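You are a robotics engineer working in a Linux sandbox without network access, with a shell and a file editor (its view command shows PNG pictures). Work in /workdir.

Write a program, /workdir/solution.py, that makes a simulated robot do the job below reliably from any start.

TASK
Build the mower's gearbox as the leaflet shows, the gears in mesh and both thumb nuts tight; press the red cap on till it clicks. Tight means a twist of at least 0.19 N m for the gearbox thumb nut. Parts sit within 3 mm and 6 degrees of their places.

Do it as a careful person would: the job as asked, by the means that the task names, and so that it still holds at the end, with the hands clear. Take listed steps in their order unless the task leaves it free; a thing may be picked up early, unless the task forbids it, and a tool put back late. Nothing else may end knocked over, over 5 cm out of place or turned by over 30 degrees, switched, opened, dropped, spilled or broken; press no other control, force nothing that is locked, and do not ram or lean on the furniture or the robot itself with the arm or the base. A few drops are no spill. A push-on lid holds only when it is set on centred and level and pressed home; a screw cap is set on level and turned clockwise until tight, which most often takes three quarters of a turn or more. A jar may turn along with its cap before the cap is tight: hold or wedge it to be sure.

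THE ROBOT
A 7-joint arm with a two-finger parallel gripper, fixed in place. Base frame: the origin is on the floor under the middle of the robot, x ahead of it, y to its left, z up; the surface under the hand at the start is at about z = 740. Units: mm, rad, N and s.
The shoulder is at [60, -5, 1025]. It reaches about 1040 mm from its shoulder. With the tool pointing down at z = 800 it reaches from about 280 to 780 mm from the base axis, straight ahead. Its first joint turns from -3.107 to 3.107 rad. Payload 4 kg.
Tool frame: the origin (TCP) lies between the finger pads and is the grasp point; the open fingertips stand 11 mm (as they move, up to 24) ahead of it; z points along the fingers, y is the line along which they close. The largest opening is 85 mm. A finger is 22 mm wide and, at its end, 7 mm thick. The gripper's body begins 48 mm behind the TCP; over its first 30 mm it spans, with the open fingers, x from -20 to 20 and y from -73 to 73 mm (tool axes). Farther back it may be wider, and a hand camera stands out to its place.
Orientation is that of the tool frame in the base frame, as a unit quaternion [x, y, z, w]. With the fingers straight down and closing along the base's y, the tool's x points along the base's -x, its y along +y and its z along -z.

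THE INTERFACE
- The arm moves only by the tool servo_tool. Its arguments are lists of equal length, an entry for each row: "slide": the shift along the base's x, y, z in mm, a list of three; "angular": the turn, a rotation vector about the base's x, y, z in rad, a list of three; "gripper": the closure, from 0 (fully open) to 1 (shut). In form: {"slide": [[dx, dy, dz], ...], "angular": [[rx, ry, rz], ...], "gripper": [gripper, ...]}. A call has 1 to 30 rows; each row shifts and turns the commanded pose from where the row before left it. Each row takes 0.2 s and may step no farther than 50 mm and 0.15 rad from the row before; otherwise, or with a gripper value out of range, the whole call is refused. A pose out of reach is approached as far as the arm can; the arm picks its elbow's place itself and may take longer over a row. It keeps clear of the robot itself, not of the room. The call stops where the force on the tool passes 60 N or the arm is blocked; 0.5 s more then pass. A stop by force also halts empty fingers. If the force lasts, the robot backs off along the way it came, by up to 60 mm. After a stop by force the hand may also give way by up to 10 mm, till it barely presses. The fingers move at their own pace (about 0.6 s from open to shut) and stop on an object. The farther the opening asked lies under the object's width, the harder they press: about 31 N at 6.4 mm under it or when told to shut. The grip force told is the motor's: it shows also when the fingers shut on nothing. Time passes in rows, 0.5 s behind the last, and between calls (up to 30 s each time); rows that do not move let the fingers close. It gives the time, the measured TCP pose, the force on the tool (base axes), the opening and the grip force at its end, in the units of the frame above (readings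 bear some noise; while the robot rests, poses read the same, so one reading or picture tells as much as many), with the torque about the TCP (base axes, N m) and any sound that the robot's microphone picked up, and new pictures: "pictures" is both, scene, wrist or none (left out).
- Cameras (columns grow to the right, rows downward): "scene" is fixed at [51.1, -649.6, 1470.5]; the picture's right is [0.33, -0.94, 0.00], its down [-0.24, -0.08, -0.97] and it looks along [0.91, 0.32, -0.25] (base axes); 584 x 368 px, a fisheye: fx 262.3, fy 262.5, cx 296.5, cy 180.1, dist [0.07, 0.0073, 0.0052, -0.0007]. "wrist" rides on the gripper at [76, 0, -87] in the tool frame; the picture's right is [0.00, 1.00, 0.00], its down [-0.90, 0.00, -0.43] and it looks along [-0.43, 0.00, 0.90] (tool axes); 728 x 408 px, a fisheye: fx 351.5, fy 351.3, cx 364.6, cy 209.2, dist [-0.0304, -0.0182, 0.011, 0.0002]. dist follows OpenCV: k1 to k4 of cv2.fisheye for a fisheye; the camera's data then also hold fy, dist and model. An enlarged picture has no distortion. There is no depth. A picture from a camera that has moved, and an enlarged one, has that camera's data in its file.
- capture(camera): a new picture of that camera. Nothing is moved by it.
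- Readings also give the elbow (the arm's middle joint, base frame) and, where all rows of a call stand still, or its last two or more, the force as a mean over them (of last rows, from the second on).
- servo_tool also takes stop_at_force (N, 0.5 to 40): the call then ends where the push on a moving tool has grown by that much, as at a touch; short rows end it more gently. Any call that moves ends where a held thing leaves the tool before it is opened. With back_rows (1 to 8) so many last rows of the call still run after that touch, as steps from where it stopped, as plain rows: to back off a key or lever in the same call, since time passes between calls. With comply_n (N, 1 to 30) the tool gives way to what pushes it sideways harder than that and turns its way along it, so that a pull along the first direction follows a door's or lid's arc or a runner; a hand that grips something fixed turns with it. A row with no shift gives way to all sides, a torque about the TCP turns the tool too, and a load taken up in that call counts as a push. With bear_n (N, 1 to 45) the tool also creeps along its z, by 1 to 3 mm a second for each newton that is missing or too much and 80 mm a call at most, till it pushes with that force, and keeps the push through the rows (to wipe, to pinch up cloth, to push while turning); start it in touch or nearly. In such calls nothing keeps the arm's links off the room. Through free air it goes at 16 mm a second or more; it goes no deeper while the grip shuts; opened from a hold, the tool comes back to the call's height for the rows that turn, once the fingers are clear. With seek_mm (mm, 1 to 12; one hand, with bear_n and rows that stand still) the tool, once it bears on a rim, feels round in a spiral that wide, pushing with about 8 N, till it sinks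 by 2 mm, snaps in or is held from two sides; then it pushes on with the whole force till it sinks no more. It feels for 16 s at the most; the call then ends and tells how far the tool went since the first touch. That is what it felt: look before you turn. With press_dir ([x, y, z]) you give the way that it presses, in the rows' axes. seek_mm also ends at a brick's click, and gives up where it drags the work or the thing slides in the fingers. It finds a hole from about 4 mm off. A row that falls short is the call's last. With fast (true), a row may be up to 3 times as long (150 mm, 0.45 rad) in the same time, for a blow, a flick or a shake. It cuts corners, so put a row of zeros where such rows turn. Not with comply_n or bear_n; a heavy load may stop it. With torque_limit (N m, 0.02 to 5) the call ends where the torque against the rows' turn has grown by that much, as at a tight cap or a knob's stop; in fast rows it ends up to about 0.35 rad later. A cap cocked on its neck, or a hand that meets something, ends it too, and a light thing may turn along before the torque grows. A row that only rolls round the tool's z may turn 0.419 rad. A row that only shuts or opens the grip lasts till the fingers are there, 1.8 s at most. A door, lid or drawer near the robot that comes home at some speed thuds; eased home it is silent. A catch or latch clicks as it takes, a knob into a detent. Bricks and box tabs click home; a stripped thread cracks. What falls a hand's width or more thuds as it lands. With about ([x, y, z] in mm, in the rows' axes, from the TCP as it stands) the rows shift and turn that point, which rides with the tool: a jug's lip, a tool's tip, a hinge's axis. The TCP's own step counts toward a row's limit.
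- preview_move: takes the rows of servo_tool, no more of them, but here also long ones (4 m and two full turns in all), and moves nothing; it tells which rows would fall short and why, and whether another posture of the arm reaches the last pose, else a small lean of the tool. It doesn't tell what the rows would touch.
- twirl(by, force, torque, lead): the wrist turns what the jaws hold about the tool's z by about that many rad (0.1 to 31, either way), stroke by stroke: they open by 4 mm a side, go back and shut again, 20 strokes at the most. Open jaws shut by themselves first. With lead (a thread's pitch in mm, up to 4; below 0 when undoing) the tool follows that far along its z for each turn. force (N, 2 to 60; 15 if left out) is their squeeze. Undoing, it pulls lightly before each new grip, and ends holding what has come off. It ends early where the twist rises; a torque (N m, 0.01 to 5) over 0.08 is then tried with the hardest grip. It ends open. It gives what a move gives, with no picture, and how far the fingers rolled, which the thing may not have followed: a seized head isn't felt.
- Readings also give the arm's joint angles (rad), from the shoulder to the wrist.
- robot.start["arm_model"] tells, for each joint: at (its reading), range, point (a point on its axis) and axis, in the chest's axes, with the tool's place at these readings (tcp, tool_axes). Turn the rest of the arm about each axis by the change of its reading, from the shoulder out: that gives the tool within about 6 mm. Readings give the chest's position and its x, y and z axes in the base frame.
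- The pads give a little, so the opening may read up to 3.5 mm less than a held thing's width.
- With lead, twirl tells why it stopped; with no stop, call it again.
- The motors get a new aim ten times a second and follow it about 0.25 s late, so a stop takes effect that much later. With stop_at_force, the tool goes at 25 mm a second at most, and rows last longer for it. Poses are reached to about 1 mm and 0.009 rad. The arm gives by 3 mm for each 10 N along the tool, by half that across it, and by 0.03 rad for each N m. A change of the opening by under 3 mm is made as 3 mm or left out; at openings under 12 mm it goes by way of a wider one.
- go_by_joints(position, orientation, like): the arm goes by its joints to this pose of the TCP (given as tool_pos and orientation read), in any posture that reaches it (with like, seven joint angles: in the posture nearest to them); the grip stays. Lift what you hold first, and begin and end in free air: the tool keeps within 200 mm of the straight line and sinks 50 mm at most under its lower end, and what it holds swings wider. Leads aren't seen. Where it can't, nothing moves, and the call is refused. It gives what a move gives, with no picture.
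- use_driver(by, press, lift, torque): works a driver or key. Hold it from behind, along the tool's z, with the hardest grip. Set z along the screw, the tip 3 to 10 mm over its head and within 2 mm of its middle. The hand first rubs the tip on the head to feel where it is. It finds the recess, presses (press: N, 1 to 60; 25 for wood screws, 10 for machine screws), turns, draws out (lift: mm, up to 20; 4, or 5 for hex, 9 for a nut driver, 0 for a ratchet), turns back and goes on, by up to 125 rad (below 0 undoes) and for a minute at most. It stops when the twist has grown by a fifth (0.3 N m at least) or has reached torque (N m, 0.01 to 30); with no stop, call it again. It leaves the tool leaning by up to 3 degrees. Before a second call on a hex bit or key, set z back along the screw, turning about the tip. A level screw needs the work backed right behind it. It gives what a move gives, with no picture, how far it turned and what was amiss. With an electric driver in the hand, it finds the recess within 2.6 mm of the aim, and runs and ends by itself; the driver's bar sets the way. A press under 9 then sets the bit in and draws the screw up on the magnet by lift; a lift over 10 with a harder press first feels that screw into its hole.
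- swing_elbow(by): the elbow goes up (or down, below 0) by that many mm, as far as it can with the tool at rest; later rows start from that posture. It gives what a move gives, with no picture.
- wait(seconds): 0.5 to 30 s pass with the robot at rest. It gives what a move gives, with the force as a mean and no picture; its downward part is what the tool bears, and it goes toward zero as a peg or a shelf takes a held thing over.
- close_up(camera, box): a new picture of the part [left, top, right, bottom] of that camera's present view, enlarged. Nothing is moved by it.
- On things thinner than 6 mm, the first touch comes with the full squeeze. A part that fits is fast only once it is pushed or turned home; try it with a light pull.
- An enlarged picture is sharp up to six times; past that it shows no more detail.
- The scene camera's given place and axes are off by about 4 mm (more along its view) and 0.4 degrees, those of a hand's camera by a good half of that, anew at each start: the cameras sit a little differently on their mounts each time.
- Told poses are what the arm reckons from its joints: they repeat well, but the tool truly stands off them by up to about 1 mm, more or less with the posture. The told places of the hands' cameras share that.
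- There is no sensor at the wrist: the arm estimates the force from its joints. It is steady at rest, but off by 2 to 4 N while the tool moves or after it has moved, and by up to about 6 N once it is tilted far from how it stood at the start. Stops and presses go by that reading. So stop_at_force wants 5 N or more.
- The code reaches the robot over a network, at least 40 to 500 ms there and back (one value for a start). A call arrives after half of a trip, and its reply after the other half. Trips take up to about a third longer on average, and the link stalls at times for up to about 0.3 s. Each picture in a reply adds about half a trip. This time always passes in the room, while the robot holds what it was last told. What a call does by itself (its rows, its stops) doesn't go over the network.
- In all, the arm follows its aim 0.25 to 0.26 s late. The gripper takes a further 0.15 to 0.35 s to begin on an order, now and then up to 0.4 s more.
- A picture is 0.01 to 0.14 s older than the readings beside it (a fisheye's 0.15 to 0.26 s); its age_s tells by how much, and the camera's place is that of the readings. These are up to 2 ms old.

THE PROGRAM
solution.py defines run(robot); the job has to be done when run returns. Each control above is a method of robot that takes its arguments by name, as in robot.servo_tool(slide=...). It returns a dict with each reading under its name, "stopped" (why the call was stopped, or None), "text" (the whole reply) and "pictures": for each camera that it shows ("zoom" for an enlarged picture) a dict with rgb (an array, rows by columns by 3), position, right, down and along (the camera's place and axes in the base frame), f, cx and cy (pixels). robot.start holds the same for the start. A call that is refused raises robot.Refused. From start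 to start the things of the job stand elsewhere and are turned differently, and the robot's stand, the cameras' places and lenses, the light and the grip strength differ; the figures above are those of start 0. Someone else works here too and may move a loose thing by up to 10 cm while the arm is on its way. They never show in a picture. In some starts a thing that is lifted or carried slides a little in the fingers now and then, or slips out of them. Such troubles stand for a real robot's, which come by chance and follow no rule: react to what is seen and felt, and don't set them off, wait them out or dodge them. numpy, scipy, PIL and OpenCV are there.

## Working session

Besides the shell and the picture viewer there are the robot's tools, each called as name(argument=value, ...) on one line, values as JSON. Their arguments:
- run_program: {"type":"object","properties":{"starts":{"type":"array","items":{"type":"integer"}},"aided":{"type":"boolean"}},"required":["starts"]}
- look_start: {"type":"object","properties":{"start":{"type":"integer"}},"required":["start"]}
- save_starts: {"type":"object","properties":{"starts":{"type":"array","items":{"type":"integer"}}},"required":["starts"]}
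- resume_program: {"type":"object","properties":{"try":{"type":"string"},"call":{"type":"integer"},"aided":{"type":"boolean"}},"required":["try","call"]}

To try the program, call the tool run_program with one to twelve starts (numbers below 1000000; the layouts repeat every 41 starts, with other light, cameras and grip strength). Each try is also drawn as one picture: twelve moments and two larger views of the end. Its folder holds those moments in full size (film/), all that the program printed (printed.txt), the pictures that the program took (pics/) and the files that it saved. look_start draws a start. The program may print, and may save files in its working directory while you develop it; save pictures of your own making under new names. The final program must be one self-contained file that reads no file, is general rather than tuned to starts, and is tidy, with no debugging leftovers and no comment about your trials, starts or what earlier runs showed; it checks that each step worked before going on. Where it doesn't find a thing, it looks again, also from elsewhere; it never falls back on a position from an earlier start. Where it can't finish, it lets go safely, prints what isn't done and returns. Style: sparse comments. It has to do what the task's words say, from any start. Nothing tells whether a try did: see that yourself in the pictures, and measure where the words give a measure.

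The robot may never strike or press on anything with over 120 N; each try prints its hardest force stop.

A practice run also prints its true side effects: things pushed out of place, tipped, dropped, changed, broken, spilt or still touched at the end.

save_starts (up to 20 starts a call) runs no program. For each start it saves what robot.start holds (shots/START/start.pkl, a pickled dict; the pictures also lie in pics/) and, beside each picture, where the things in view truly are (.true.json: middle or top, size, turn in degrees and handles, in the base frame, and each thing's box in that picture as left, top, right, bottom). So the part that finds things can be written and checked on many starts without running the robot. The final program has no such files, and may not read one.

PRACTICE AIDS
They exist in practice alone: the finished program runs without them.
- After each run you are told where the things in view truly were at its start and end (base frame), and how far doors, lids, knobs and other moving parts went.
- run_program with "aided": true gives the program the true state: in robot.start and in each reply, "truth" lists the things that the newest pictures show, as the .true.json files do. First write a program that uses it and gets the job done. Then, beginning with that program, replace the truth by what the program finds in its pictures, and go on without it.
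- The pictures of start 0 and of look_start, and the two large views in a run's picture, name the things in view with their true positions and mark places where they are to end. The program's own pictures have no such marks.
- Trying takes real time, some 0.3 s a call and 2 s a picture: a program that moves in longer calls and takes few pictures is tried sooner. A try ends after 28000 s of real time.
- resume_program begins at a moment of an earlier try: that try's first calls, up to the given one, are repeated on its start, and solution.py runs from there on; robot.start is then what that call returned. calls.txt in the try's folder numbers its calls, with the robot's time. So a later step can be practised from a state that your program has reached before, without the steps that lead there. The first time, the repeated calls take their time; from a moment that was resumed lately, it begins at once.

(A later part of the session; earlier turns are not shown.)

```bash
cd /workdir; cat dev/src/10_geom.py dev/src/20_shape.py
```

```text
"""Builds the mower gearbox as its leaflet shows, guided by the hand camera."""
from functools import cached_property, lru_cache

import cv2
import numpy as np
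from scipy.spatial.transform import Rotation

PI = np.pi
EX, EY, UP = np.eye(3)
BENCH_Z, PLATE_Z, FLOOR_Z, RIM_Z = 740.0, 748.0, 770.0, 826.0


class Failed(Exception):
    """A step did not work."""


# ---------------------------------------------------------------- geometry

def vec(*values):
    return np.array(values, float)


def unit(v):
    return v / (np.linalg.norm(v, axis=-1, keepdims=True) + 1e-12)


def wrap(angle, period=2 * PI):
    return (angle + period / 2) % period - period / 2


def turn(rotvec):
    return cv2.Rodrigues(np.asarray(rotvec, float))[0]


def rotvec_of(R):
    return Rotation.from_matrix(R).as_rotvec()


def heading(v):
    return np.arctan2(v[1], v[0])


def polar(radius, angle, z=0.0):
    return np.stack(np.broadcast_arrays(radius * np.cos(angle), radius * np.sin(angle), z), -1)


def grid(*axes):
    return np.stack(np.meshgrid(*axes, indexing="ij"), -1).reshape(-1, len(axes)).astype(float)


def span(half, step):
    n = int(round(half / step))
    return np.arange(-n, n + 1) * step


class Pose:
    def __init__(self, p=(0, 0, 0), R=None):
        self.p = np.array(p, float)
        self.R = np.eye(3) if R is None else R

    @staticmethod
    def flat(x, y, z, yaw=0.0):
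        return Pose((x, y, z), turn(UP * yaw))

    def __call__(self, points):
        return np.asarray(points, float) @ self.R.T + self.p

    def __matmul__(self, other):
        return Pose(self(other.p), self.R @ other.R)

    @property
    def inv(self):
        return Pose(-self.R.T @ self.p, self.R.T)

    @property
    def axis(self):
        return self.R[:, 2]

    @property
    def yaw(self):
        return heading(self.R[:, 0])

    def moved(self, shift):
        return Pose(self.p + shift, self.R)

    def turned(self, rotvec, about):
        R = turn(rotvec)
        return Pose(about + R @ (self.p - about), R @ self.R)


def ring(centre, radius, step):
    angle = np.linspace(0, 2 * PI, int(np.clip(2 * PI * radius / step, 10, 96)), endpoint=False)
    return polar(radius, angle) + centre, polar(1.0, angle + PI / 2)


def polyline(corners, step):
    points, tangents = [], []
    for a, b in zip(corners[:-1], corners[1:]):
        n = max(1, int(np.linalg.norm(b - a) / step))
        points.append(a + (b - a) * ((np.arange(n) + 0.5) / n)[:, None])
        tangents.append(np.tile(unit(b - a), (n, 1)))
    return np.vstack(points), np.vstack(tangents)


def join(pieces):
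    return tuple(np.concatenate(column) for column in zip(*pieces))


def rounded_box(x0, x1, y0, y1, radius, facets=6):
    middles = [(x1 - radius, y1 - radius), (x0 + radius, y1 - radius), (x0 + radius, y0 + radius), (x1 - radius, y0 + radius)]
    return np.vstack([polar(radius, (k + np.linspace(0, 1, facets + 1)) * PI / 2)[:, :2] + middle
                      for k, middle in enumerate(middles)])


def rectangle(x0, x1, y0, y1):
    return np.array([(x0, y0), (x1, y0), (x1, y1), (x0, y1)], float)


def circle(x, y, radius):
    return polar(radius, np.arange(24) * PI / 12)[:, :2] + (x, y)


def level(outline, z):
    return np.c_[outline, np.full(len(outline), z)]


def loop(outline, z):
    return level(np.vstack([outline, outline[:1]]), z)


def prism(outline, z0, z1):
    return np.vstack([level(outline, z0), level(outline, z1)])


def fill(image, points, value):
    hull = cv2.convexHull(np.round(np.clip(points, -2e4, 2e4) * 8).astype(np.int32))
    cv2.fillConvexPoly(image, hull, value, shift=3)


def disc(radius):
    return cv2.getStructuringElement(cv2.MORPH_ELLIPSE, (2 * int(round(radius)) + 1,) * 2)


class HeightMap:
    def __init__(self, blocks, low, high, cell, ground):
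        self.low, self.cell = np.array(low[:2], float), cell
        self.z = np.full(((np.array(high[:2]) - self.low) / cell + 1).astype(int)[::-1], ground, np.float32)
        for block in sorted(blocks, key=lambda b: b[:, 2].max()):
            fill(self.z, (block[:, :2] - self.low) / cell, float(block[:, 2].max()))

    def at(self, points, z=None):
        cells = np.round((points[..., :2] - self.low) / self.cell).astype(int)
        cells = np.clip(cells, 0, np.array(self.z.shape[::-1]) - 1)
        return (self.z if z is None else z)[cells[..., 1], cells[..., 0]]

    def grown(self, margin):
        return cv2.dilate(self.z, disc(margin / self.cell))

# ---------------------------------------------------------------- part models

COLOURS = ("brass", "orange", "red", "cream", "black", "steel", "green", "wood", "bench")


class Solid:
    def marks(self, eye):
        return *self.edges(eye, self.size / 24), *self.skin(eye, self.size / 18)

    def hides(self, points, eye):
        """Which points the solid hides from the eye, all in its own axes."""
        way = unit(eye - points)
        middle = np.sum((self.centre - points) * way, 1)
        near = np.maximum(middle - self.size / 2, self.slack)
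        far = np.minimum(middle + self.size / 2, np.linalg.norm(eye - points, axis=1))
        steps = near[:, None] + np.maximum(far - near, 0)[:, None] * np.linspace(0, 1, 48) ** 2
        return self.holds(points[:, None] + way[:, None] * steps[..., None]).any(1)


class Shape(Solid):
    """A turned part. The outline runs out along the bottom, up and back in along the top;
    each corner is (radius, height, colour of the next face[, "hex"])."""
    slack = 0.25

    def __init__(self, outline, teeth=()):
        self.rz = np.array([c[:2] for c in outline], float)
        self.colours = [c[2] for c in outline]
        self.hexagonal = [len(c) > 3 for c in outline]
        self.teeth = teeth
        self.height = self.rz[:, 1].max()
        self.radius = max([self.rz[:, 0].max()] + [t[2] for t in teeth])
        self.size = np.hypot(self.height, 2 * self.radius)
        self.centre = vec(0, 0, self.height / 2)
        self.run = np.roll(self.rz, -1, 0) - self.rz
        self.normal = unit(self.run[:, ::-1] * (1, -1))
        section = np.zeros((int(self.height * 10) + 3, int(self.radius * 10) + 3), np.uint8)
        cv2.fillPoly(section, [np.round((self.rz * 10 + (0, 1)) * 8).astype(np.int32)], 1, shift=3)
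        for _, root, tip, z0, z1 in teeth:
            section[int(z0 * 10) + 5:int(z1 * 10) - 20, int(root * 10) - 3:int(tip * 10) - 20] = 1
        self.section = section.astype(bool)

    def holds(self, q):
        rows = np.clip(np.round(q[..., 2] * 10 + 1).astype(int), 0, self.section.shape[0] - 1)
        cols = np.minimum(np.round(np.hypot(q[..., 0], q[..., 1]) * 10).astype(int), self.section.shape[1] - 1)
        return self.section[rows, cols]

    @cached_property
    def blocks(self):
        """Convex pieces that make up the envelope."""
        levels = np.unique(np.round(np.r_[self.hull[:, 1], np.arange(0, self.height, 14)]))
        pieces = []
        for z0, z1 in zip(levels[:-1], levels[1:]):
            radius = self.width_at(z0 + 0.45, z1 - 0.55) / 2
            if pieces and abs(pieces[-1][0] - radius) < 0.8 and z1 - pieces[-1][1] < 17:
                radius, z0 = max(radius, pieces[-1][0]), pieces.pop()[1]
            pieces.append((radius, z0, z1))
        return [prism(circle(0, 0, radius), z0, z1) for radius, z0, z1 in pieces]

    def edges(self, eye, step):
        """Points and tangents of the round edges and silhouettes that show from the eye."""
        pieces = []
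        for i, (r, z) in enumerate(self.rz):
            if r == 0:
                continue
            if not self.hexagonal[i]:
                P, T = ring(UP * z, r, step)
                out = unit(self.normal[i] + self.normal[i - 1])
                pieces.append((P, T, np.cross(T, UP) * out[0] + UP * out[1]))
            (dr, dz), (nr, nz) = self.run[i], self.normal[i]
            if dz > 2 and not (self.hexagonal[i] and self.hexagonal[(i + 1) % len(self.rz)]):
                cosine = (r * nr - nz * (eye[2] - z)) / (nr * np.hypot(*eye[:2]) + 1e-9)
                for side in (-1, 1) if abs(cosine) < 0.95 else ():
                    a = heading(eye) + side * np.arccos(cosine)
                    P, T = polyline(np.array([polar(r, a, z), polar(r + dr, a, z + dz)]), step)
                    pieces.append((P, T, np.tile(polar(nr, a, nz), (len(P), 1))))
        P, T, out = join(pieces)
        show = ~self.hides(P + 0.2 * out, eye)
        return P[show], T[show]

    def skin(self, eye, step):
        """Surface points that show from the eye, with their colours."""
        pieces = []
        for (r, z), (dr, dz), (nr, nz), colour in zip(self.rz, self.run, self.normal, self.colours):
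            length = np.hypot(dr, dz)
            if colour is None or length < 2:
                continue
            n = max(1, int(length / step))
            for t in (np.arange(n) + 0.5) / n:
                P, T = ring(UP * (z + t * dz), r + t * dr, step)
                out = np.cross(T, UP) * nr + UP * nz
                facing = np.sum(out * unit(eye - P), 1) > 0.3
                pieces.append((P[facing] + 0.15 * out[facing], np.full(facing.sum(), COLOURS.index(colour))))
        P, colour = join(pieces)
        show = ~self.hides(P, eye)
        return P[show], colour[show]

    @lru_cache(maxsize=4096)
    def stock_marks(self, slope, nearness):
        eye, step = turn(EY * slope * 0.05)[:, 2] * 1.2 ** nearness + self.centre, max(self.size / 24, 2.0)
        return *self.edges(eye, step), *self.skin(eye, 1.3 * step)

    def marks(self, eye):
        """Sparse edges and skin, for scoring many poses."""
        way = eye - self.centre
        P, T, S, colour = self.stock_marks(round(np.arccos(unit(way)[2]) / 0.05), round(np.log(np.linalg.norm(way)) / np.log(1.2)))
        R = turn(UP * -heading(way))
        return P @ R, T @ R, S @ R, colour

    def tooth_edges(self, which):
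        count, root, tip, _, z = self.teeth[which]
        flank = np.array([(root + 0.8, 1.9, z - 2.5), (tip - 3.2, 1.7, z - 2.5), (tip - 0.2, 0.6, z - 2.5)])
        ridge = np.array([(root + 0.5, 0, z), (tip - 1.2, 0, z)])
        P, T = join([polyline(line, 1.0) for line in (flank, flank * (1, -1, 1), ridge)])
        spins = [turn(UP * 2 * PI * k / count) for k in range(count)]
        return join([(P @ R.T, T @ R.T) for R in spins])

    def hex_edges(self):
        rings = [(r, z) for (r, z), flag in zip(self.rz, self.hexagonal) if flag]
        r, z = max(rings, key=lambda c: (round(c[0], 1), c[1]))
        return polyline(polar(r / np.cos(PI / 6), np.arange(7) * PI / 3, z), 0.5)

    @cached_property
    def hull(self):
        """(radius, height) corners of the envelope, teeth included."""
        return np.vstack([self.rz] + [[(t[2], t[3]), (t[2], t[4])] for t in self.teeth])

    def width_at(self, z0, z1):
        rows = self.section[max(int(z0 * 10) + 1, 1):int(z1 * 10) + 2]
        radius = np.flatnonzero(rows.any(0)).max(initial=0) / 10
        return 2 * max([radius] + [t[2] for t in self.teeth if t[3] < z1 and t[4] > z0])

    def lowest(self, tilt):
        """Height of the lowest point over the origin, with the axis so far from upright."""
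        return np.min(self.hull[:, 1] * np.cos(tilt) - self.hull[:, 0] * np.sin(tilt))

    def resting(self, x, y, z, tilt=0.0, yaw=0.0):
        R = turn(UP * yaw) @ turn(EY * tilt)
        foot = R @ self.centre * (1, 1, 0)
        return Pose(vec(x, y, z - self.lowest(tilt)) - foot, R)


def sleeve(colour, height):
    return Shape([(7.53, 0, colour), (10.47, 0, colour), (10.95, 0.5, colour), (10.95, height - 0.5, colour),
                  (10.47, height, colour), (7.53, height, colour), (6.22, height - 1.3, None), (6.22, 1.3, colour)])


def pin(colour, radius, height, bevel):
    return Shape([(0, 0, colour), (radius - bevel, 0, colour), (radius, bevel, colour),
                  (radius, height - bevel, colour), (radius - bevel, height, colour), (0, height, None)])


SHAPES = {
    "bushing": Shape([(7.0, 0, "brass"), (9.0, 0, "brass"), (9.92, 1, "brass"), (9.92, 14, "brass"),
                      (13.94, 14, "brass"), (13.94, 21.5, "brass"), (13.5, 22, "brass"), (7.67, 22, "brass"),
                      (6.17, 20.5, None), (6.17, 0.8, "brass")]),
    "dowel pin": pin("black", 4, 28, 1.2),
    "plain shaft": pin("steel", 6, 80, 1.8),
    "output shaft": Shape([(0, 0, "steel"), (4.5, 0, "steel"), (5.95, 1.5, "steel"), (5.95, 22.3, "black"),
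                           (10.43, 22.3, "black"), (10.43, 48.5, "black"), (7, 48.5, "steel", "hex"),
                           (7, 66, "steel", "hex"), (5.95, 68.5, "steel", "hex"), (5.95, 68.6, "steel"),
                           (6, 78.1, "steel"), (4.24, 80, "steel"), (0, 80, None)]),
    "input shaft": Shape([(0, 0, "steel"), (4.5, 0, "steel"), (5.95, 1.5, "steel"), (5.95, 22, "steel"),
                          (14.05, 22, None), (14.05, 33.8, "steel"), (5.95, 33.8, "steel"), (5.95, 81.5, "steel"),
                          (4.75, 81.5, "steel", "hex"), (4.75, 97.5, "steel", "hex"), (3.53, 100, "steel", "hex"),
                          (3.53, 100.1, "steel"), (3.53, 107, "steel"), (2.5, 108, "steel"), (0, 108, None)],
                         teeth=[(12, 14.25, 20.7, 22, 33.8)]),
    "short spacer": sleeve("cream", 9),
    "long spacer": sleeve("orange", 22),
    "double gear": Shape([(7.45, 0, "steel"), (38.1, 0, None), (38.1, 10, "steel"), (14.2, 10, None),
                          (14.2, 24, "steel"), (7.45, 24, "steel"), (6.2, 22.7, None), (6.2, 1.3, "steel")],
                         teeth=[(28, 38.25, 44.7, 0, 10), (12, 14.25, 20.7, 10, 24)]),
    "bronze gear": Shape([(7.3, 0, "brass", "hex"), (37.9, 0, None), (37.9, 10, "brass"), (14.95, 10, "brass"),
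                          (14.95, 18.2, "brass"), (14.2, 19, "brass"), (7.3, 19, None, "hex")],
                         teeth=[(28, 38.25, 44.7, 0, 10)]),
    "thumb nut": Shape([(5.35, 0, "brass"), (8.47, 0, "brass"), (8.96, 0.5, "brass"), (8.96, 20, "black"),
                        (12.7, 20, "black"), (12.7, 30.9, "black"), (11.65, 32, "black"), (0, 32, None),
                        (0, 18, None), (4.27, 18, None), (4.27, 1.1, "brass")]),
    "pulley": Shape([(5, 0, "black", "hex"), (28, 0, None), (28, 1.55, "black"), (20, 7, "black"),
                     (28, 12.45, None), (27.95, 14, "black"), (12.2, 14, "steel"), (12.2, 17, "steel"),
                     (11.37, 17.8, "steel"), (5, 17.8, None, "hex")]),
    "red cap": Shape([(3.6, 0, "red"), (9, 0, "red"), (9, 11, "red"), (8, 12, "red"), (0, 12, None), (0, 8, None),
                      (3.6, 8, None)]),
}
```

```bash
cd /workdir; cat dev/src/22_fixtures.py dev/src/25_hand.py dev/src/30_view.py
```

```text
class Fixture(Solid):
    """A larger thing: convex blocks, edge lines, round edges (x, y, z, radius) and coloured lines."""
    slack = 0.0
    teeth = ()

    def __init__(self, blocks, lines, rounds=(), stripes=()):
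        self.blocks, self.lines, self.rounds, self.stripes = blocks, lines, rounds, stripes
        low, high = np.vstack(blocks).min(0), np.vstack(blocks).max(0)
        self.centre, self.size = (low + high) / 2, np.linalg.norm(high - low)
        self.relief = HeightMap(blocks, low - 3, high + 3, 1.0, -1e3)
        self.core = cv2.erode(self.relief.z, np.ones((3, 3), np.uint8))
        self.bottom = low[2]

    def holds(self, q):
        return (q[..., 2] < self.relief.at(q, self.core) - 0.6) & (q[..., 2] > self.bottom)

    @lru_cache(maxsize=None)
    def all_edges(self, step):
        return join([polyline(line, step) for line in self.lines]
                    + [ring(vec(x, y, z), radius, step / 2) for x, y, z, radius in self.rounds])

    def edges(self, eye, step):
        P, T = self.all_edges(max(round(step), 1))
        show = ~self.hides(P, eye)
        return P[show], T[show]

    def skin(self, eye, step):
        pieces = [(polyline(line, step)[0], COLOURS.index(colour)) for colour, line in self.stripes]
        P, colour = join([(P, np.full(len(P), colour)) for P, colour in pieces])
        show = ~self.hides(P, eye)
        return P[show], colour[show]


AXLES = (0.0, 60.0, 120.0, 180.0)
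STUDS = (-47.0, 247.0)
DOWELS = ((40.0, -60.9), (195.0, 60.9))
STUD_Z = 840.0


def housing_model():
    outer, inner = rounded_box(-39, 239, -56.1, 56.1, 32), rounded_box(-33.9, 233.9, -50.95, 50.95, 27)
    plate = rounded_box(-72, 272, -74, 74, 6)
    walls = [prism(np.vstack([outer[[k - 1, k]], inner[[k - 1, k]]]), PLATE_Z, RIM_Z) for k in range(len(outer))]
    blocks = [prism(plate, BENCH_Z, PLATE_Z), prism(outer, PLATE_Z, FLOOR_Z)]
    blocks += [prism(rectangle(u - 1.5, u + 1.5, -59.3, -55), PLATE_Z, 820) for u in (80, 114, 148, 182)]
    blocks += [prism(circle(*at, 9.7), PLATE_Z, RIM_Z) for at in DOWELS]
    blocks += [prism(circle(u, 0, r), PLATE_Z, z) for u in STUDS for r, z in ((12, RIM_Z), (4, STUD_Z))]
    blocks += [prism(circle(u, v, 8), PLATE_Z, PLATE_Z + 7) for u in (-58, 258) for v in (-60, 60)]
    rounds = [(u, 0, FLOOR_Z, r) for u, r in zip(AXLES, (11.45, 7.4, 7.4, 11.45))]
    rounds += [(*at, RIM_Z, r) for at in DOWELS for r in (4.03, 9.7)] + [(u, 0, RIM_Z, 12) for u in STUDS]
    return Fixture(walls + blocks, [loop(outer, RIM_Z), loop(inner, RIM_Z), loop(plate, PLATE_Z - 0.5)], rounds,
                   [("steel", loop((outer + inner) / 2, RIM_Z)), ("steel", loop(rectangle(-15, 215, -25, 25), FLOOR_Z))])


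def cover_model():
    outline = np.array([(-60, 0), (-58.5, 6), (-30, 45.8), (-22.5, 52), (-13, 55.5), (195, 71), (200, 69.5), (230, 46),
                        (258.3, 6.3), (260, 0), (258.3, -6.3), (230, -46), (222.7, -51.7), (213, -55.5), (39.5, -71),
                        (-15, -55), (-22.7, -51.8), (-30, -45.8), (-58.5, -6)])
    handle = rectangle(85, 95, -34, 34)
    rounds = [(u, 0, 5, 6.45) for u in AXLES] + [(u, 0, 5, 4.56) for u in STUDS] + [(*at, 5, 4.2) for at in DOWELS]
    return Fixture([prism(outline, 0, 5), prism(handle, 5, 24)], [loop(outline, 5), loop(handle, 24)], rounds,
                   [("green", loop((outline - (100, 0)) * (0.86, 0.7) + (100, 0), 5))])


RACK = ((0, 0), (42, 0))
RACK_TOP, RACK_DEPTH = 24.0, 16.0


def rack_model():
    outline = rectangle(-16, 188, -68, 24)
    rounds = [(x, 0, RACK_TOP, 6.3) for x in (0, 42, 98, 158)] + [(x, -48, RACK_TOP, 4.1) for x in (20, 70)]
    return Fixture([prism(outline, 0, RACK_TOP)], [loop(outline, RACK_TOP)], rounds,
                   [("wood", loop(rectangle(-8, 180, -60, 16), RACK_TOP))])


def leaflet_model():
    width, lean, height = 210.0, 152.0, 262.0

    def frame(margin):
        k = margin / np.hypot(lean, height)
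        return np.array([(x * (width - margin), t * lean, t * height) for x, t in ((-1, 1), (-1, k), (1, k), (1, 1))])

    strips = [np.vstack([grid((-width, width), (y,), (0, y / lean * height)) for y in (y0, y0 + lean / 19)])
              for y0 in np.arange(19) * lean / 19]
    stand = prism(rectangle(-width - 10, width + 10, 45, 200), 0, 6)
    model = Fixture(strips + [stand], [frame(0)], (), [("steel", frame(5)), ("bench", frame(0)[1:3] - 6 * EY)])
    model.core = model.core - 25
    return model


MODELS = {**SHAPES, "housing": housing_model(), "cover": cover_model(), "rack": rack_model(), "leaflet": leaflet_model()}


class Thing:
    def __init__(self, kind, pose):
        self.kind, self.model, self.pose = kind, MODELS[kind], pose

    @property
    def centre(self):
        return self.pose(self.model.centre)

    @property
    def tilt(self):
        return np.arccos(np.clip(self.pose.axis[2], -1, 1))

    @property
    def blocks(self):
        return [self.pose(block) for block in self.model.blocks]

    def hides(self, points, eye):
        way, gap = unit(eye - points), self.centre - points
        near = np.linalg.norm(np.cross(gap, way), axis=1) < self.model.size / 2
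        if near.any():
            near[near] = self.model.hides(self.pose.inv(points[near]), self.pose.inv(eye))
        return near

# ---------------------------------------------------------------- the hand

DOWN = np.diag([1.0, -1.0, -1.0])
LENS = vec(76, 0, -87)
SIGHT = unit(vec(-0.43, 0, 0.903))
FREE_SIGHT = 0.25  # a line of sight that passes well clear of the fingers, in rad from the tool's z
FULL_OPENING = 85.0


def facing(yaw, pitch=0.0):
    """Fingers down with the camera on the yaw side; pitch lifts the camera's side."""
    return turn(UP * yaw) @ DOWN @ turn(EY * pitch)


def fingertip(opening):
    """How far the fingertips stand ahead of the TCP."""
    return np.sqrt(57.5 ** 2 - (opening / 2 - 5.7) ** 2) - 33.0


def finger_plates(opening):
    """One half of the gripper as (half width in x, outline in y and z)."""
    y, z = opening / 2, fingertip(opening)
    swing = 0.7 - np.arcsin((y - 5.7) / 57.5)
    ky, kz, _ = vec(30.6, -83.5, 0) + turn(UP * swing) @ vec(31.5, -3.7, 0)
    return [(8.0, [(y + 7, z - 6.5), (y + 13, z - 8), (y + 14.5, z - 40), (y + 7, z - 40)]),
            (11.0, [(y, z), (y + 7, z), (y + 7, z - 38), (y, z - 38)]),
            (13.5, [(y + 2, z - 40), (y + 14, z - 39), (y + 29, z - 46), (y + 31.5, z - 51), (ky + 6, kz + 1),
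                    (ky + 3, kz - 6), (25, -85)]),
            (19.5, [(y + 2, z - 41), (y + 12, z - 40), (y + 14, z - 46), (20, -80), (7, -80)]),
            (20.0, [(0, -49), (18, -49), (43, -75), (43, -92), (0, -92)])]


def box_skin(x0, x1, y0, y1, z0, z1, step):
    limits = np.array([(x0, x1), (y0, y1), (z0, z1)], float)
    P = grid(*[np.linspace(a, b, int((b - a) / step) + 2) for a, b in limits])
    return P[(P[:, :, None] == limits).any((1, 2))]


BODY = np.vstack([box_skin(-60, -33, -19, 19, -125, -75, 8), box_skin(57, 105, -19, 19, -120, -76, 8),
                  box_skin(30, 89, -53, 53, -168, -135, 10), ring(UP * -87, 30, 7)[0]]
                 + [ring(UP * z, 43 if z > -200 else 52, 8)[0] for z in (-90, -110, -140, -180, *range(-210, -380, -30))])


@lru_cache(maxsize=None)
def hand_points(opening):
    half = []
    for width, outline in finger_plates(opening):
        corners = np.array([(0, y, z) for y, z in outline + outline[:1]], float)
        edge = np.vstack([corners, polyline(corners, 4.0)[0]])
        half += [edge + EX * x for x in np.linspace(-width, width, int(width / 3) + 2)]
    half = np.vstack(half)
    return np.vstack([half, half * (1, -1, 1), BODY])


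@lru_cache(maxsize=None)
def hand_widths(opening):
    table = np.zeros((260, 170), np.float32)
    for width, outline in finger_plates(opening):
        cv2.fillPoly(table, [np.round((np.array(outline) + (0, 100)) * 2).astype(np.int32)], width + 1)
    return cv2.dilate(table, np.ones((5, 5), np.uint8), anchor=(4, 2))


def hand_hides(points, opening):
    """Which points, given in the tool's axes, the gripper hides from its camera."""
    ray = points - LENS
    run = np.maximum(-ray[:, :1], 1e-3)
    xs = np.linspace(-20, 20, 21)
    share = (LENS[0] - xs) / run
    rows = np.clip((LENS[2] + ray[:, 2:] * share + 100) * 2, 0, 259).astype(int)
    cols = np.minimum(np.abs(ray[:, 1:2]) * share * 2, 169).astype(int)
    return ((hand_widths(round(opening))[rows, cols] > np.abs(xs)) & (share < 1)).any(1)

# ---------------------------------------------------------------- pictures

def sample(image, uv):
    uv = uv.astype(np.float32)
    return cv2.remap(image, uv[..., 0], uv[..., 1], cv2.INTER_LINEAR, borderMode=cv2.BORDER_REPLICATE)


def ramp(x, low, high):
    return np.clip((x - low) / (high - low), 0, 1)


class Camera:
    """What is learnt of the hand camera: how it sits on its mount, its colour cast and how blue it sees the bench."""

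    def __init__(self):
        self.mount(np.zeros(6))
        self.cast = np.zeros(2, np.float32)
        self.bench = 0.4

    def mount(self, error):
        self.error, self.correction = error, Pose(error[:3], turn(error[3:]))


class View:
    def __init__(self, picture, camera, tool, opening):
        self.rgb = picture["rgb"]
        self.camera, self.tool, self.opening = camera, tool, opening
        u, _, vt = np.linalg.svd(np.array([picture[k] for k in ("right", "down", "along")], float).T)
        self.told = Pose(picture["position"], u @ vt)
        self.f = picture["f"]
        self.middle = vec(picture["cx"], picture["cy"])
        self.rows, self.cols = self.rgb.shape[:2]
        self.fields = {}

    @property
    def pose(self):
        return self.told @ self.camera.correction

    @property
    def eye(self):
        return self.pose.p

    def project(self, points):
        pose = self.pose
        q = (points - pose.p) @ pose.R
        return q[..., :2] / np.maximum(q[..., 2:], 1.0) * self.f + self.middle

    def on_plane(self, uv, z):
        pose = self.pose
        q = (np.asarray(uv, float) - self.middle) / self.f
        rays = np.concatenate([q, np.ones_like(q[..., :1])], -1) @ pose.R.T
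        return pose.p + rays * ((z - pose.p[2]) / np.minimum(rays[..., 2:], -1e-3))

    def scale(self, point):
        """Pixels to a millimetre at this point."""
        return self.f / max((point - self.eye) @ self.pose.axis, 1.0)

    def inside(self, uv, margin=2):
        return ((uv >= margin) & (uv < (self.cols - 1 - margin, self.rows - 1 - margin))).all(-1)

    def pixels(self, uv):
        cols = np.clip(np.round(uv[..., 0]).astype(int), 0, self.cols - 1)
        return np.clip(np.round(uv[..., 1]).astype(int), 0, self.rows - 1) * self.cols + cols

    def trace(self, P, T):
        """Picture positions and unit normals of edge points."""
        uv = self.project(P)
        along = unit(self.project(P + 0.05 * T) - uv)
        return uv, along[..., ::-1] * (1, -1)

    @cached_property
    def tone(self):
        return np.log(self.rgb.astype(np.float32) + 14)

    def hues(self):
        """Blueness, greenness and log brightness of each pixel."""
        r, g, b = np.log(cv2.GaussianBlur(self.rgb.astype(np.float32), (0, 0), 1.0) + 6).reshape(-1, 3).T
        return b - r - self.camera.cast[0], g - (r + b) / 2 - self.camera.cast[1], (r + g + b) / 3

    @cached_property
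    def likeness(self):
        """How much each pixel looks like each of the colours."""
        blue, green, light = self.hues()

        def band(x, low, high, soft):
            return ramp(x, low - soft, low) * ramp(-x, -high - soft, -high)

        bench = band(blue / self.camera.bench, 0.62, 2, 0.2) * band(green, -0.1, 0.14, 0.08)
        light = light - (np.median(light[bench > 0.9]) if np.mean(bench > 0.9) > 0.03 else np.percentile(light, 60))
        grey = band(blue / self.camera.bench, -0.6, 0.5, 0.35) * band(green, -0.12, 0.12, 0.1)
        glare = 0.8 * (self.rgb[..., 0].ravel() > 240)
        maps = {"brass": np.maximum(band(blue, -3, -0.7, 0.35) * band(green + 0.25 * blue, -0.13, 0.3, 0.1), glare),
                "orange": band(blue, -3, -0.7, 0.35) * band(green + 0.1 * blue, -0.36, -0.04, 0.1),
                "red": band(blue, -3, -0.6, 0.35) * band(green, -3, -0.38, 0.15),
                "cream": band(blue, -0.45, 0.05, 0.12) * (0.3 + 0.7 * band(light, 0.2, 3, 0.4)),
                "black": np.maximum(band(blue, -0.3, 0.45, 0.2) * band(light, -5, -0.55, 0.35), 0.6 * grey),
                "steel": grey, "bench": bench,
                "green": band(green, 0.22, 2, 0.1) * band(blue, -0.3, 1, 0.2),
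                "wood": band(blue, -1.1, -0.45, 0.15) * band(green, 0, 0.22, 0.08)}
        return np.stack([(255 * maps[colour]).astype(np.uint8) for colour in COLOURS], 1)

    def shows(self, points, others=()):
        """Which points are in the picture, and hidden neither by the gripper nor by the other things."""
        show = self.inside(self.project(points)) & ~hand_hides(self.tool.inv(points), self.opening)
        for thing in others:
            if show.any():
                show[show] = ~thing.hides(points[show], self.eye)
        return show

    def silhouette(self, blocks, grow=0):
        mask = np.zeros((self.rows, self.cols), np.uint8)
        for block in blocks:
            if ((block - self.eye) @ self.told.axis).min() > 5:
                fill(mask, self.project(block), 1)
        return cv2.dilate(mask, disc(grow)) > 0

    @cached_property
    def foreground(self):
        """Pixels that show neither the bench nor the gripper."""
        light = self.tone.mean(2)
        contrast = np.abs(cv2.GaussianBlur(light, (0, 0), 1.0) - cv2.GaussianBlur(light, (0, 0), 5.0))
        other = (self.likeness[:, COLOURS.index("bench")].reshape(light.shape) < 100) | (contrast > 0.14)
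        plates = [self.tool([(x, side * y, z) for x in (-width, width) for y, z in outline])
                  for width, outline in finger_plates(self.opening) for side in (-1, 1)]
        return other & ~self.silhouette(plates, 0.022 * self.f)

    def field(self, blur):
        """Edge direction as a doubled-angle vector, of unit length where the edge is clear."""
        blur = 2 ** (round(2 * np.log2(max(blur, 1))) / 2)
        if blur not in self.fields:
            smooth = cv2.GaussianBlur(self.tone, (0, 0), blur)
            gx, gy = (cv2.Sobel(smooth, cv2.CV_32F, *d, scale=blur / 8) for d in ((1, 0), (0, 1)))
            xx, yy, xy = (gx * gx).sum(2), (gy * gy).sum(2), (gx * gy).sum(2)
            self.fields[blur] = (np.dstack([xx - yy, 2 * xy]) / (xx + yy + 0.05 ** 2)[..., None]).reshape(-1, 2)
        return self.fields[blur]

    def agreement(self, P, T, blur):
        """How well the picture's edges run along these edge points, from -1 to 1 for each."""
        uv, n = self.trace(P, T)
        doubled = self.field(blur)[self.pixels(uv)]
        value = doubled[..., 0] * (n[..., 0] ** 2 - n[..., 1] ** 2) + doubled[..., 1] * 2 * n[..., 0] * n[..., 1]
        return value * self.inside(uv)

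    def snap(self, uv, normal, reach):
        """Distance along each normal to the edge next to it, and that edge's weight."""
        stride = max(1.0, reach / 8)
        steps = span(reach + 2 * stride, stride / 2)
        along = normal[:, ::-1] * (1, -1)
        line = uv[:, None] + normal[:, None] * steps[:, None]
        profile = sum(sample(self.tone, line + along[:, None] * side * stride) for side in (-2, -1, 0, 1, 2)) / 5
        profile = cv2.GaussianBlur(profile, (9, 1), 1.5)
        slope = np.linalg.norm(profile[:, 2:] - profile[:, :-2], axis=2)
        before, here, after = slope[:, :-2], slope[:, 1:-1], slope[:, 2:]
        strength = here / (here + 0.06)
        merit = strength * ((here >= before) & (here > after)) * np.exp(-0.5 * (steps[2:-2] / (0.7 * reach)) ** 2)
        best = np.arange(len(uv)), merit.argmax(1)
        fine = 0.5 * (before - after)[best] / np.minimum((before - 2 * here + after)[best], -1e-6)
        weight = strength[best] * (merit[best] > 0) * (here[best] > 0.015) * self.inside(uv, reach)
        return steps[2:-2][best[1]] + np.clip(fine, -1, 1) * stride / 2, weight


def fit(views, edges, place, start, spread, reaches):
    """Fits parameters so that a model's edges lie on the pictures' edges.

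    place(x) gives the model's pose, edges(view, pose) its visible points and tangents;
    spread is the parameters' prior deviation, reaches the search widths in pixels."""
    start, spread = np.array(start, float), np.array(spread, float)
    x = start.copy()
    support = 0.0
    for reach in reaches:
        pose, matches = place(x), []
        for view in views:
            P, T = edges(view, pose)
            if len(P):
                uv, normal = view.trace(pose(P), T @ pose.R.T)
                offset, weight = view.snap(uv, normal, reach)
                matches.append((view, P, normal, np.sum(uv * normal, 1) + offset, weight))
        if not matches:
            break
        weight = np.concatenate([m[4] for m in matches])

        def misfit(values):
            at = place(values)
            return np.concatenate([np.sum(v.project(at(P)) * n, 1) - aim for v, P, n, aim, _ in matches])

        error = misfit(x)
        J = np.stack([misfit(x + d) - error for d in np.diag(spread * 1e-3)], 1) * 1e3
        step, width = np.zeros(len(x)), max(0.3 * reach, 0.8)
        for _ in range(5):
            w = weight / (1 + ((error + J @ step) / width) ** 2) ** 2 / (3 * width) ** 2
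            step = -np.linalg.solve(J.T @ (J * w[:, None]) + np.eye(len(x)), J.T @ (w * error) + (x - start) / spread)
        x += step * spread
        support = np.mean((np.abs(error + J @ step) < 1.5 * width) * np.minimum(2 * weight, 1))
    place(x)
    return x, support



def match(views, model, pose, shifts, coarse, others=()):
    """Scores from 0 to 1 for the model at the pose moved by each shift, and the share of it that is in sight."""
    sums, counts, whole = np.zeros((2, len(shifts))), np.zeros((2, 1)), 0
    moves = (shifts - shifts.mean(0)).astype(np.float32)
    pose = pose.moved(shifts.mean(0))
    for view in views:
        if not view.inside(view.project(pose(model.centre)), -model.size / 3 * view.scale(pose.p + model.centre)):
            continue
        camera = view.pose
        P, T, S, colour = model.marks(pose.inv(camera.p))
        whole = max(whole, len(P))
        points = pose(np.vstack([P, S]))
        show = view.shows(points, others)
        q = ((points[show] - camera.p) @ camera.R).astype(np.float32) + (moves @ camera.R.astype(np.float32))[:, None]
        uv = q[..., :2] * (np.float32(view.f) / np.maximum(q[..., 2:], 1)) + view.middle.astype(np.float32)
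        pixels, inside = view.pixels(uv), view.inside(uv)
        n = show[:len(P)].sum()
        _, normal = view.trace(points[show][:n], T[show[:len(P)]] @ pose.R.T)
        doubled = np.c_[normal[:, 0] ** 2 - normal[:, 1] ** 2, 2 * normal[:, 0] * normal[:, 1]].astype(np.float32)
        field = view.field(0.5 * coarse * view.scale(pose(model.centre)))[pixels[:, :n]]
        sums[0] += np.einsum("ijk,jk,ij->i", field, doubled, inside[:, :n])
        sums[1] += np.sum(view.likeness[pixels[:, n:], colour[show[len(P):]]] * inside[:, n:], 1) / 255
        counts += [[n], [show.sum() - n]]
    edges, colours = sums / (counts + [[0.1 * whole + 1], [1]])
    return np.maximum(edges, 0) * (0.3 + 0.7 * colours), counts[0, 0] / max(whole, 1)


def visible_edges(model, others=(), step=None):
    def edges(view, pose):
        P, T = model.edges(pose.inv(view.eye), step or max(model.size / 90, 0.8))
        show = view.shows(pose(P), others)
        return P[show], T[show]
    return edges


FLAT = vec(8, 8, 0.02, 2e-4, 2e-4, 0.3)
FREE = vec(6, 6, 6, 0.2, 0.2, 0.2)


def refine(views, model, pose, spread, reach, others=()):
    """The pose fitted to the pictures from up to reach mm away; spread is in mm and rad, in the base's axes."""
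    centre = pose(model.centre)
    pixels = reach * max(view.scale(centre) for view in views)
    reaches = np.geomspace(max(pixels, 3.0), 2.0, 4 + (pixels > 12) + (pixels > 24))

    def place(x):
        return pose.turned(x[3:], centre).moved(x[:3])

    return place(fit(views, visible_edges(model, others), place, np.zeros(6), spread, reaches)[0])


def score(views, model, pose, others=(), coarse=0.8):
    value, in_sight = match(views, model, pose, np.zeros((1, 3)), coarse, others)
    return value[0], in_sight


def search(views, model, poses, shifts, coarse, others=(), spread=FLAT, tries=3):
    """The best (score, pose) among the poses, each moved by each shift and the likeliest ones refined."""
    rough = []
    for pose in poses:
        values, _ = match(views, model, pose, shifts, coarse, others)
        rough.append((values.max(), pose.moved(shifts[values.argmax()])))
    rough.sort(key=lambda r: -r[0])
    fine = [refine(views, model, pose, spread, 1.5 * coarse, others) for value, pose in rough[:tries] if value > 0.08]
    return max([(score(views, model, pose, others)[0], pose) for pose in fine], key=lambda r: r[0], default=(0.0, poses[0]))


def patch(half, step):
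    return grid(span(half, step), span(half, step), (0,))


def spun(model, x, y, z, yaws):
    """A fixture's poses with its middle over (x, y)."""
    return [Pose.flat(x, y, z, yaw).moved(-turn(UP * yaw) @ model.centre * (1, 1, 0)) for yaw in yaws]
```

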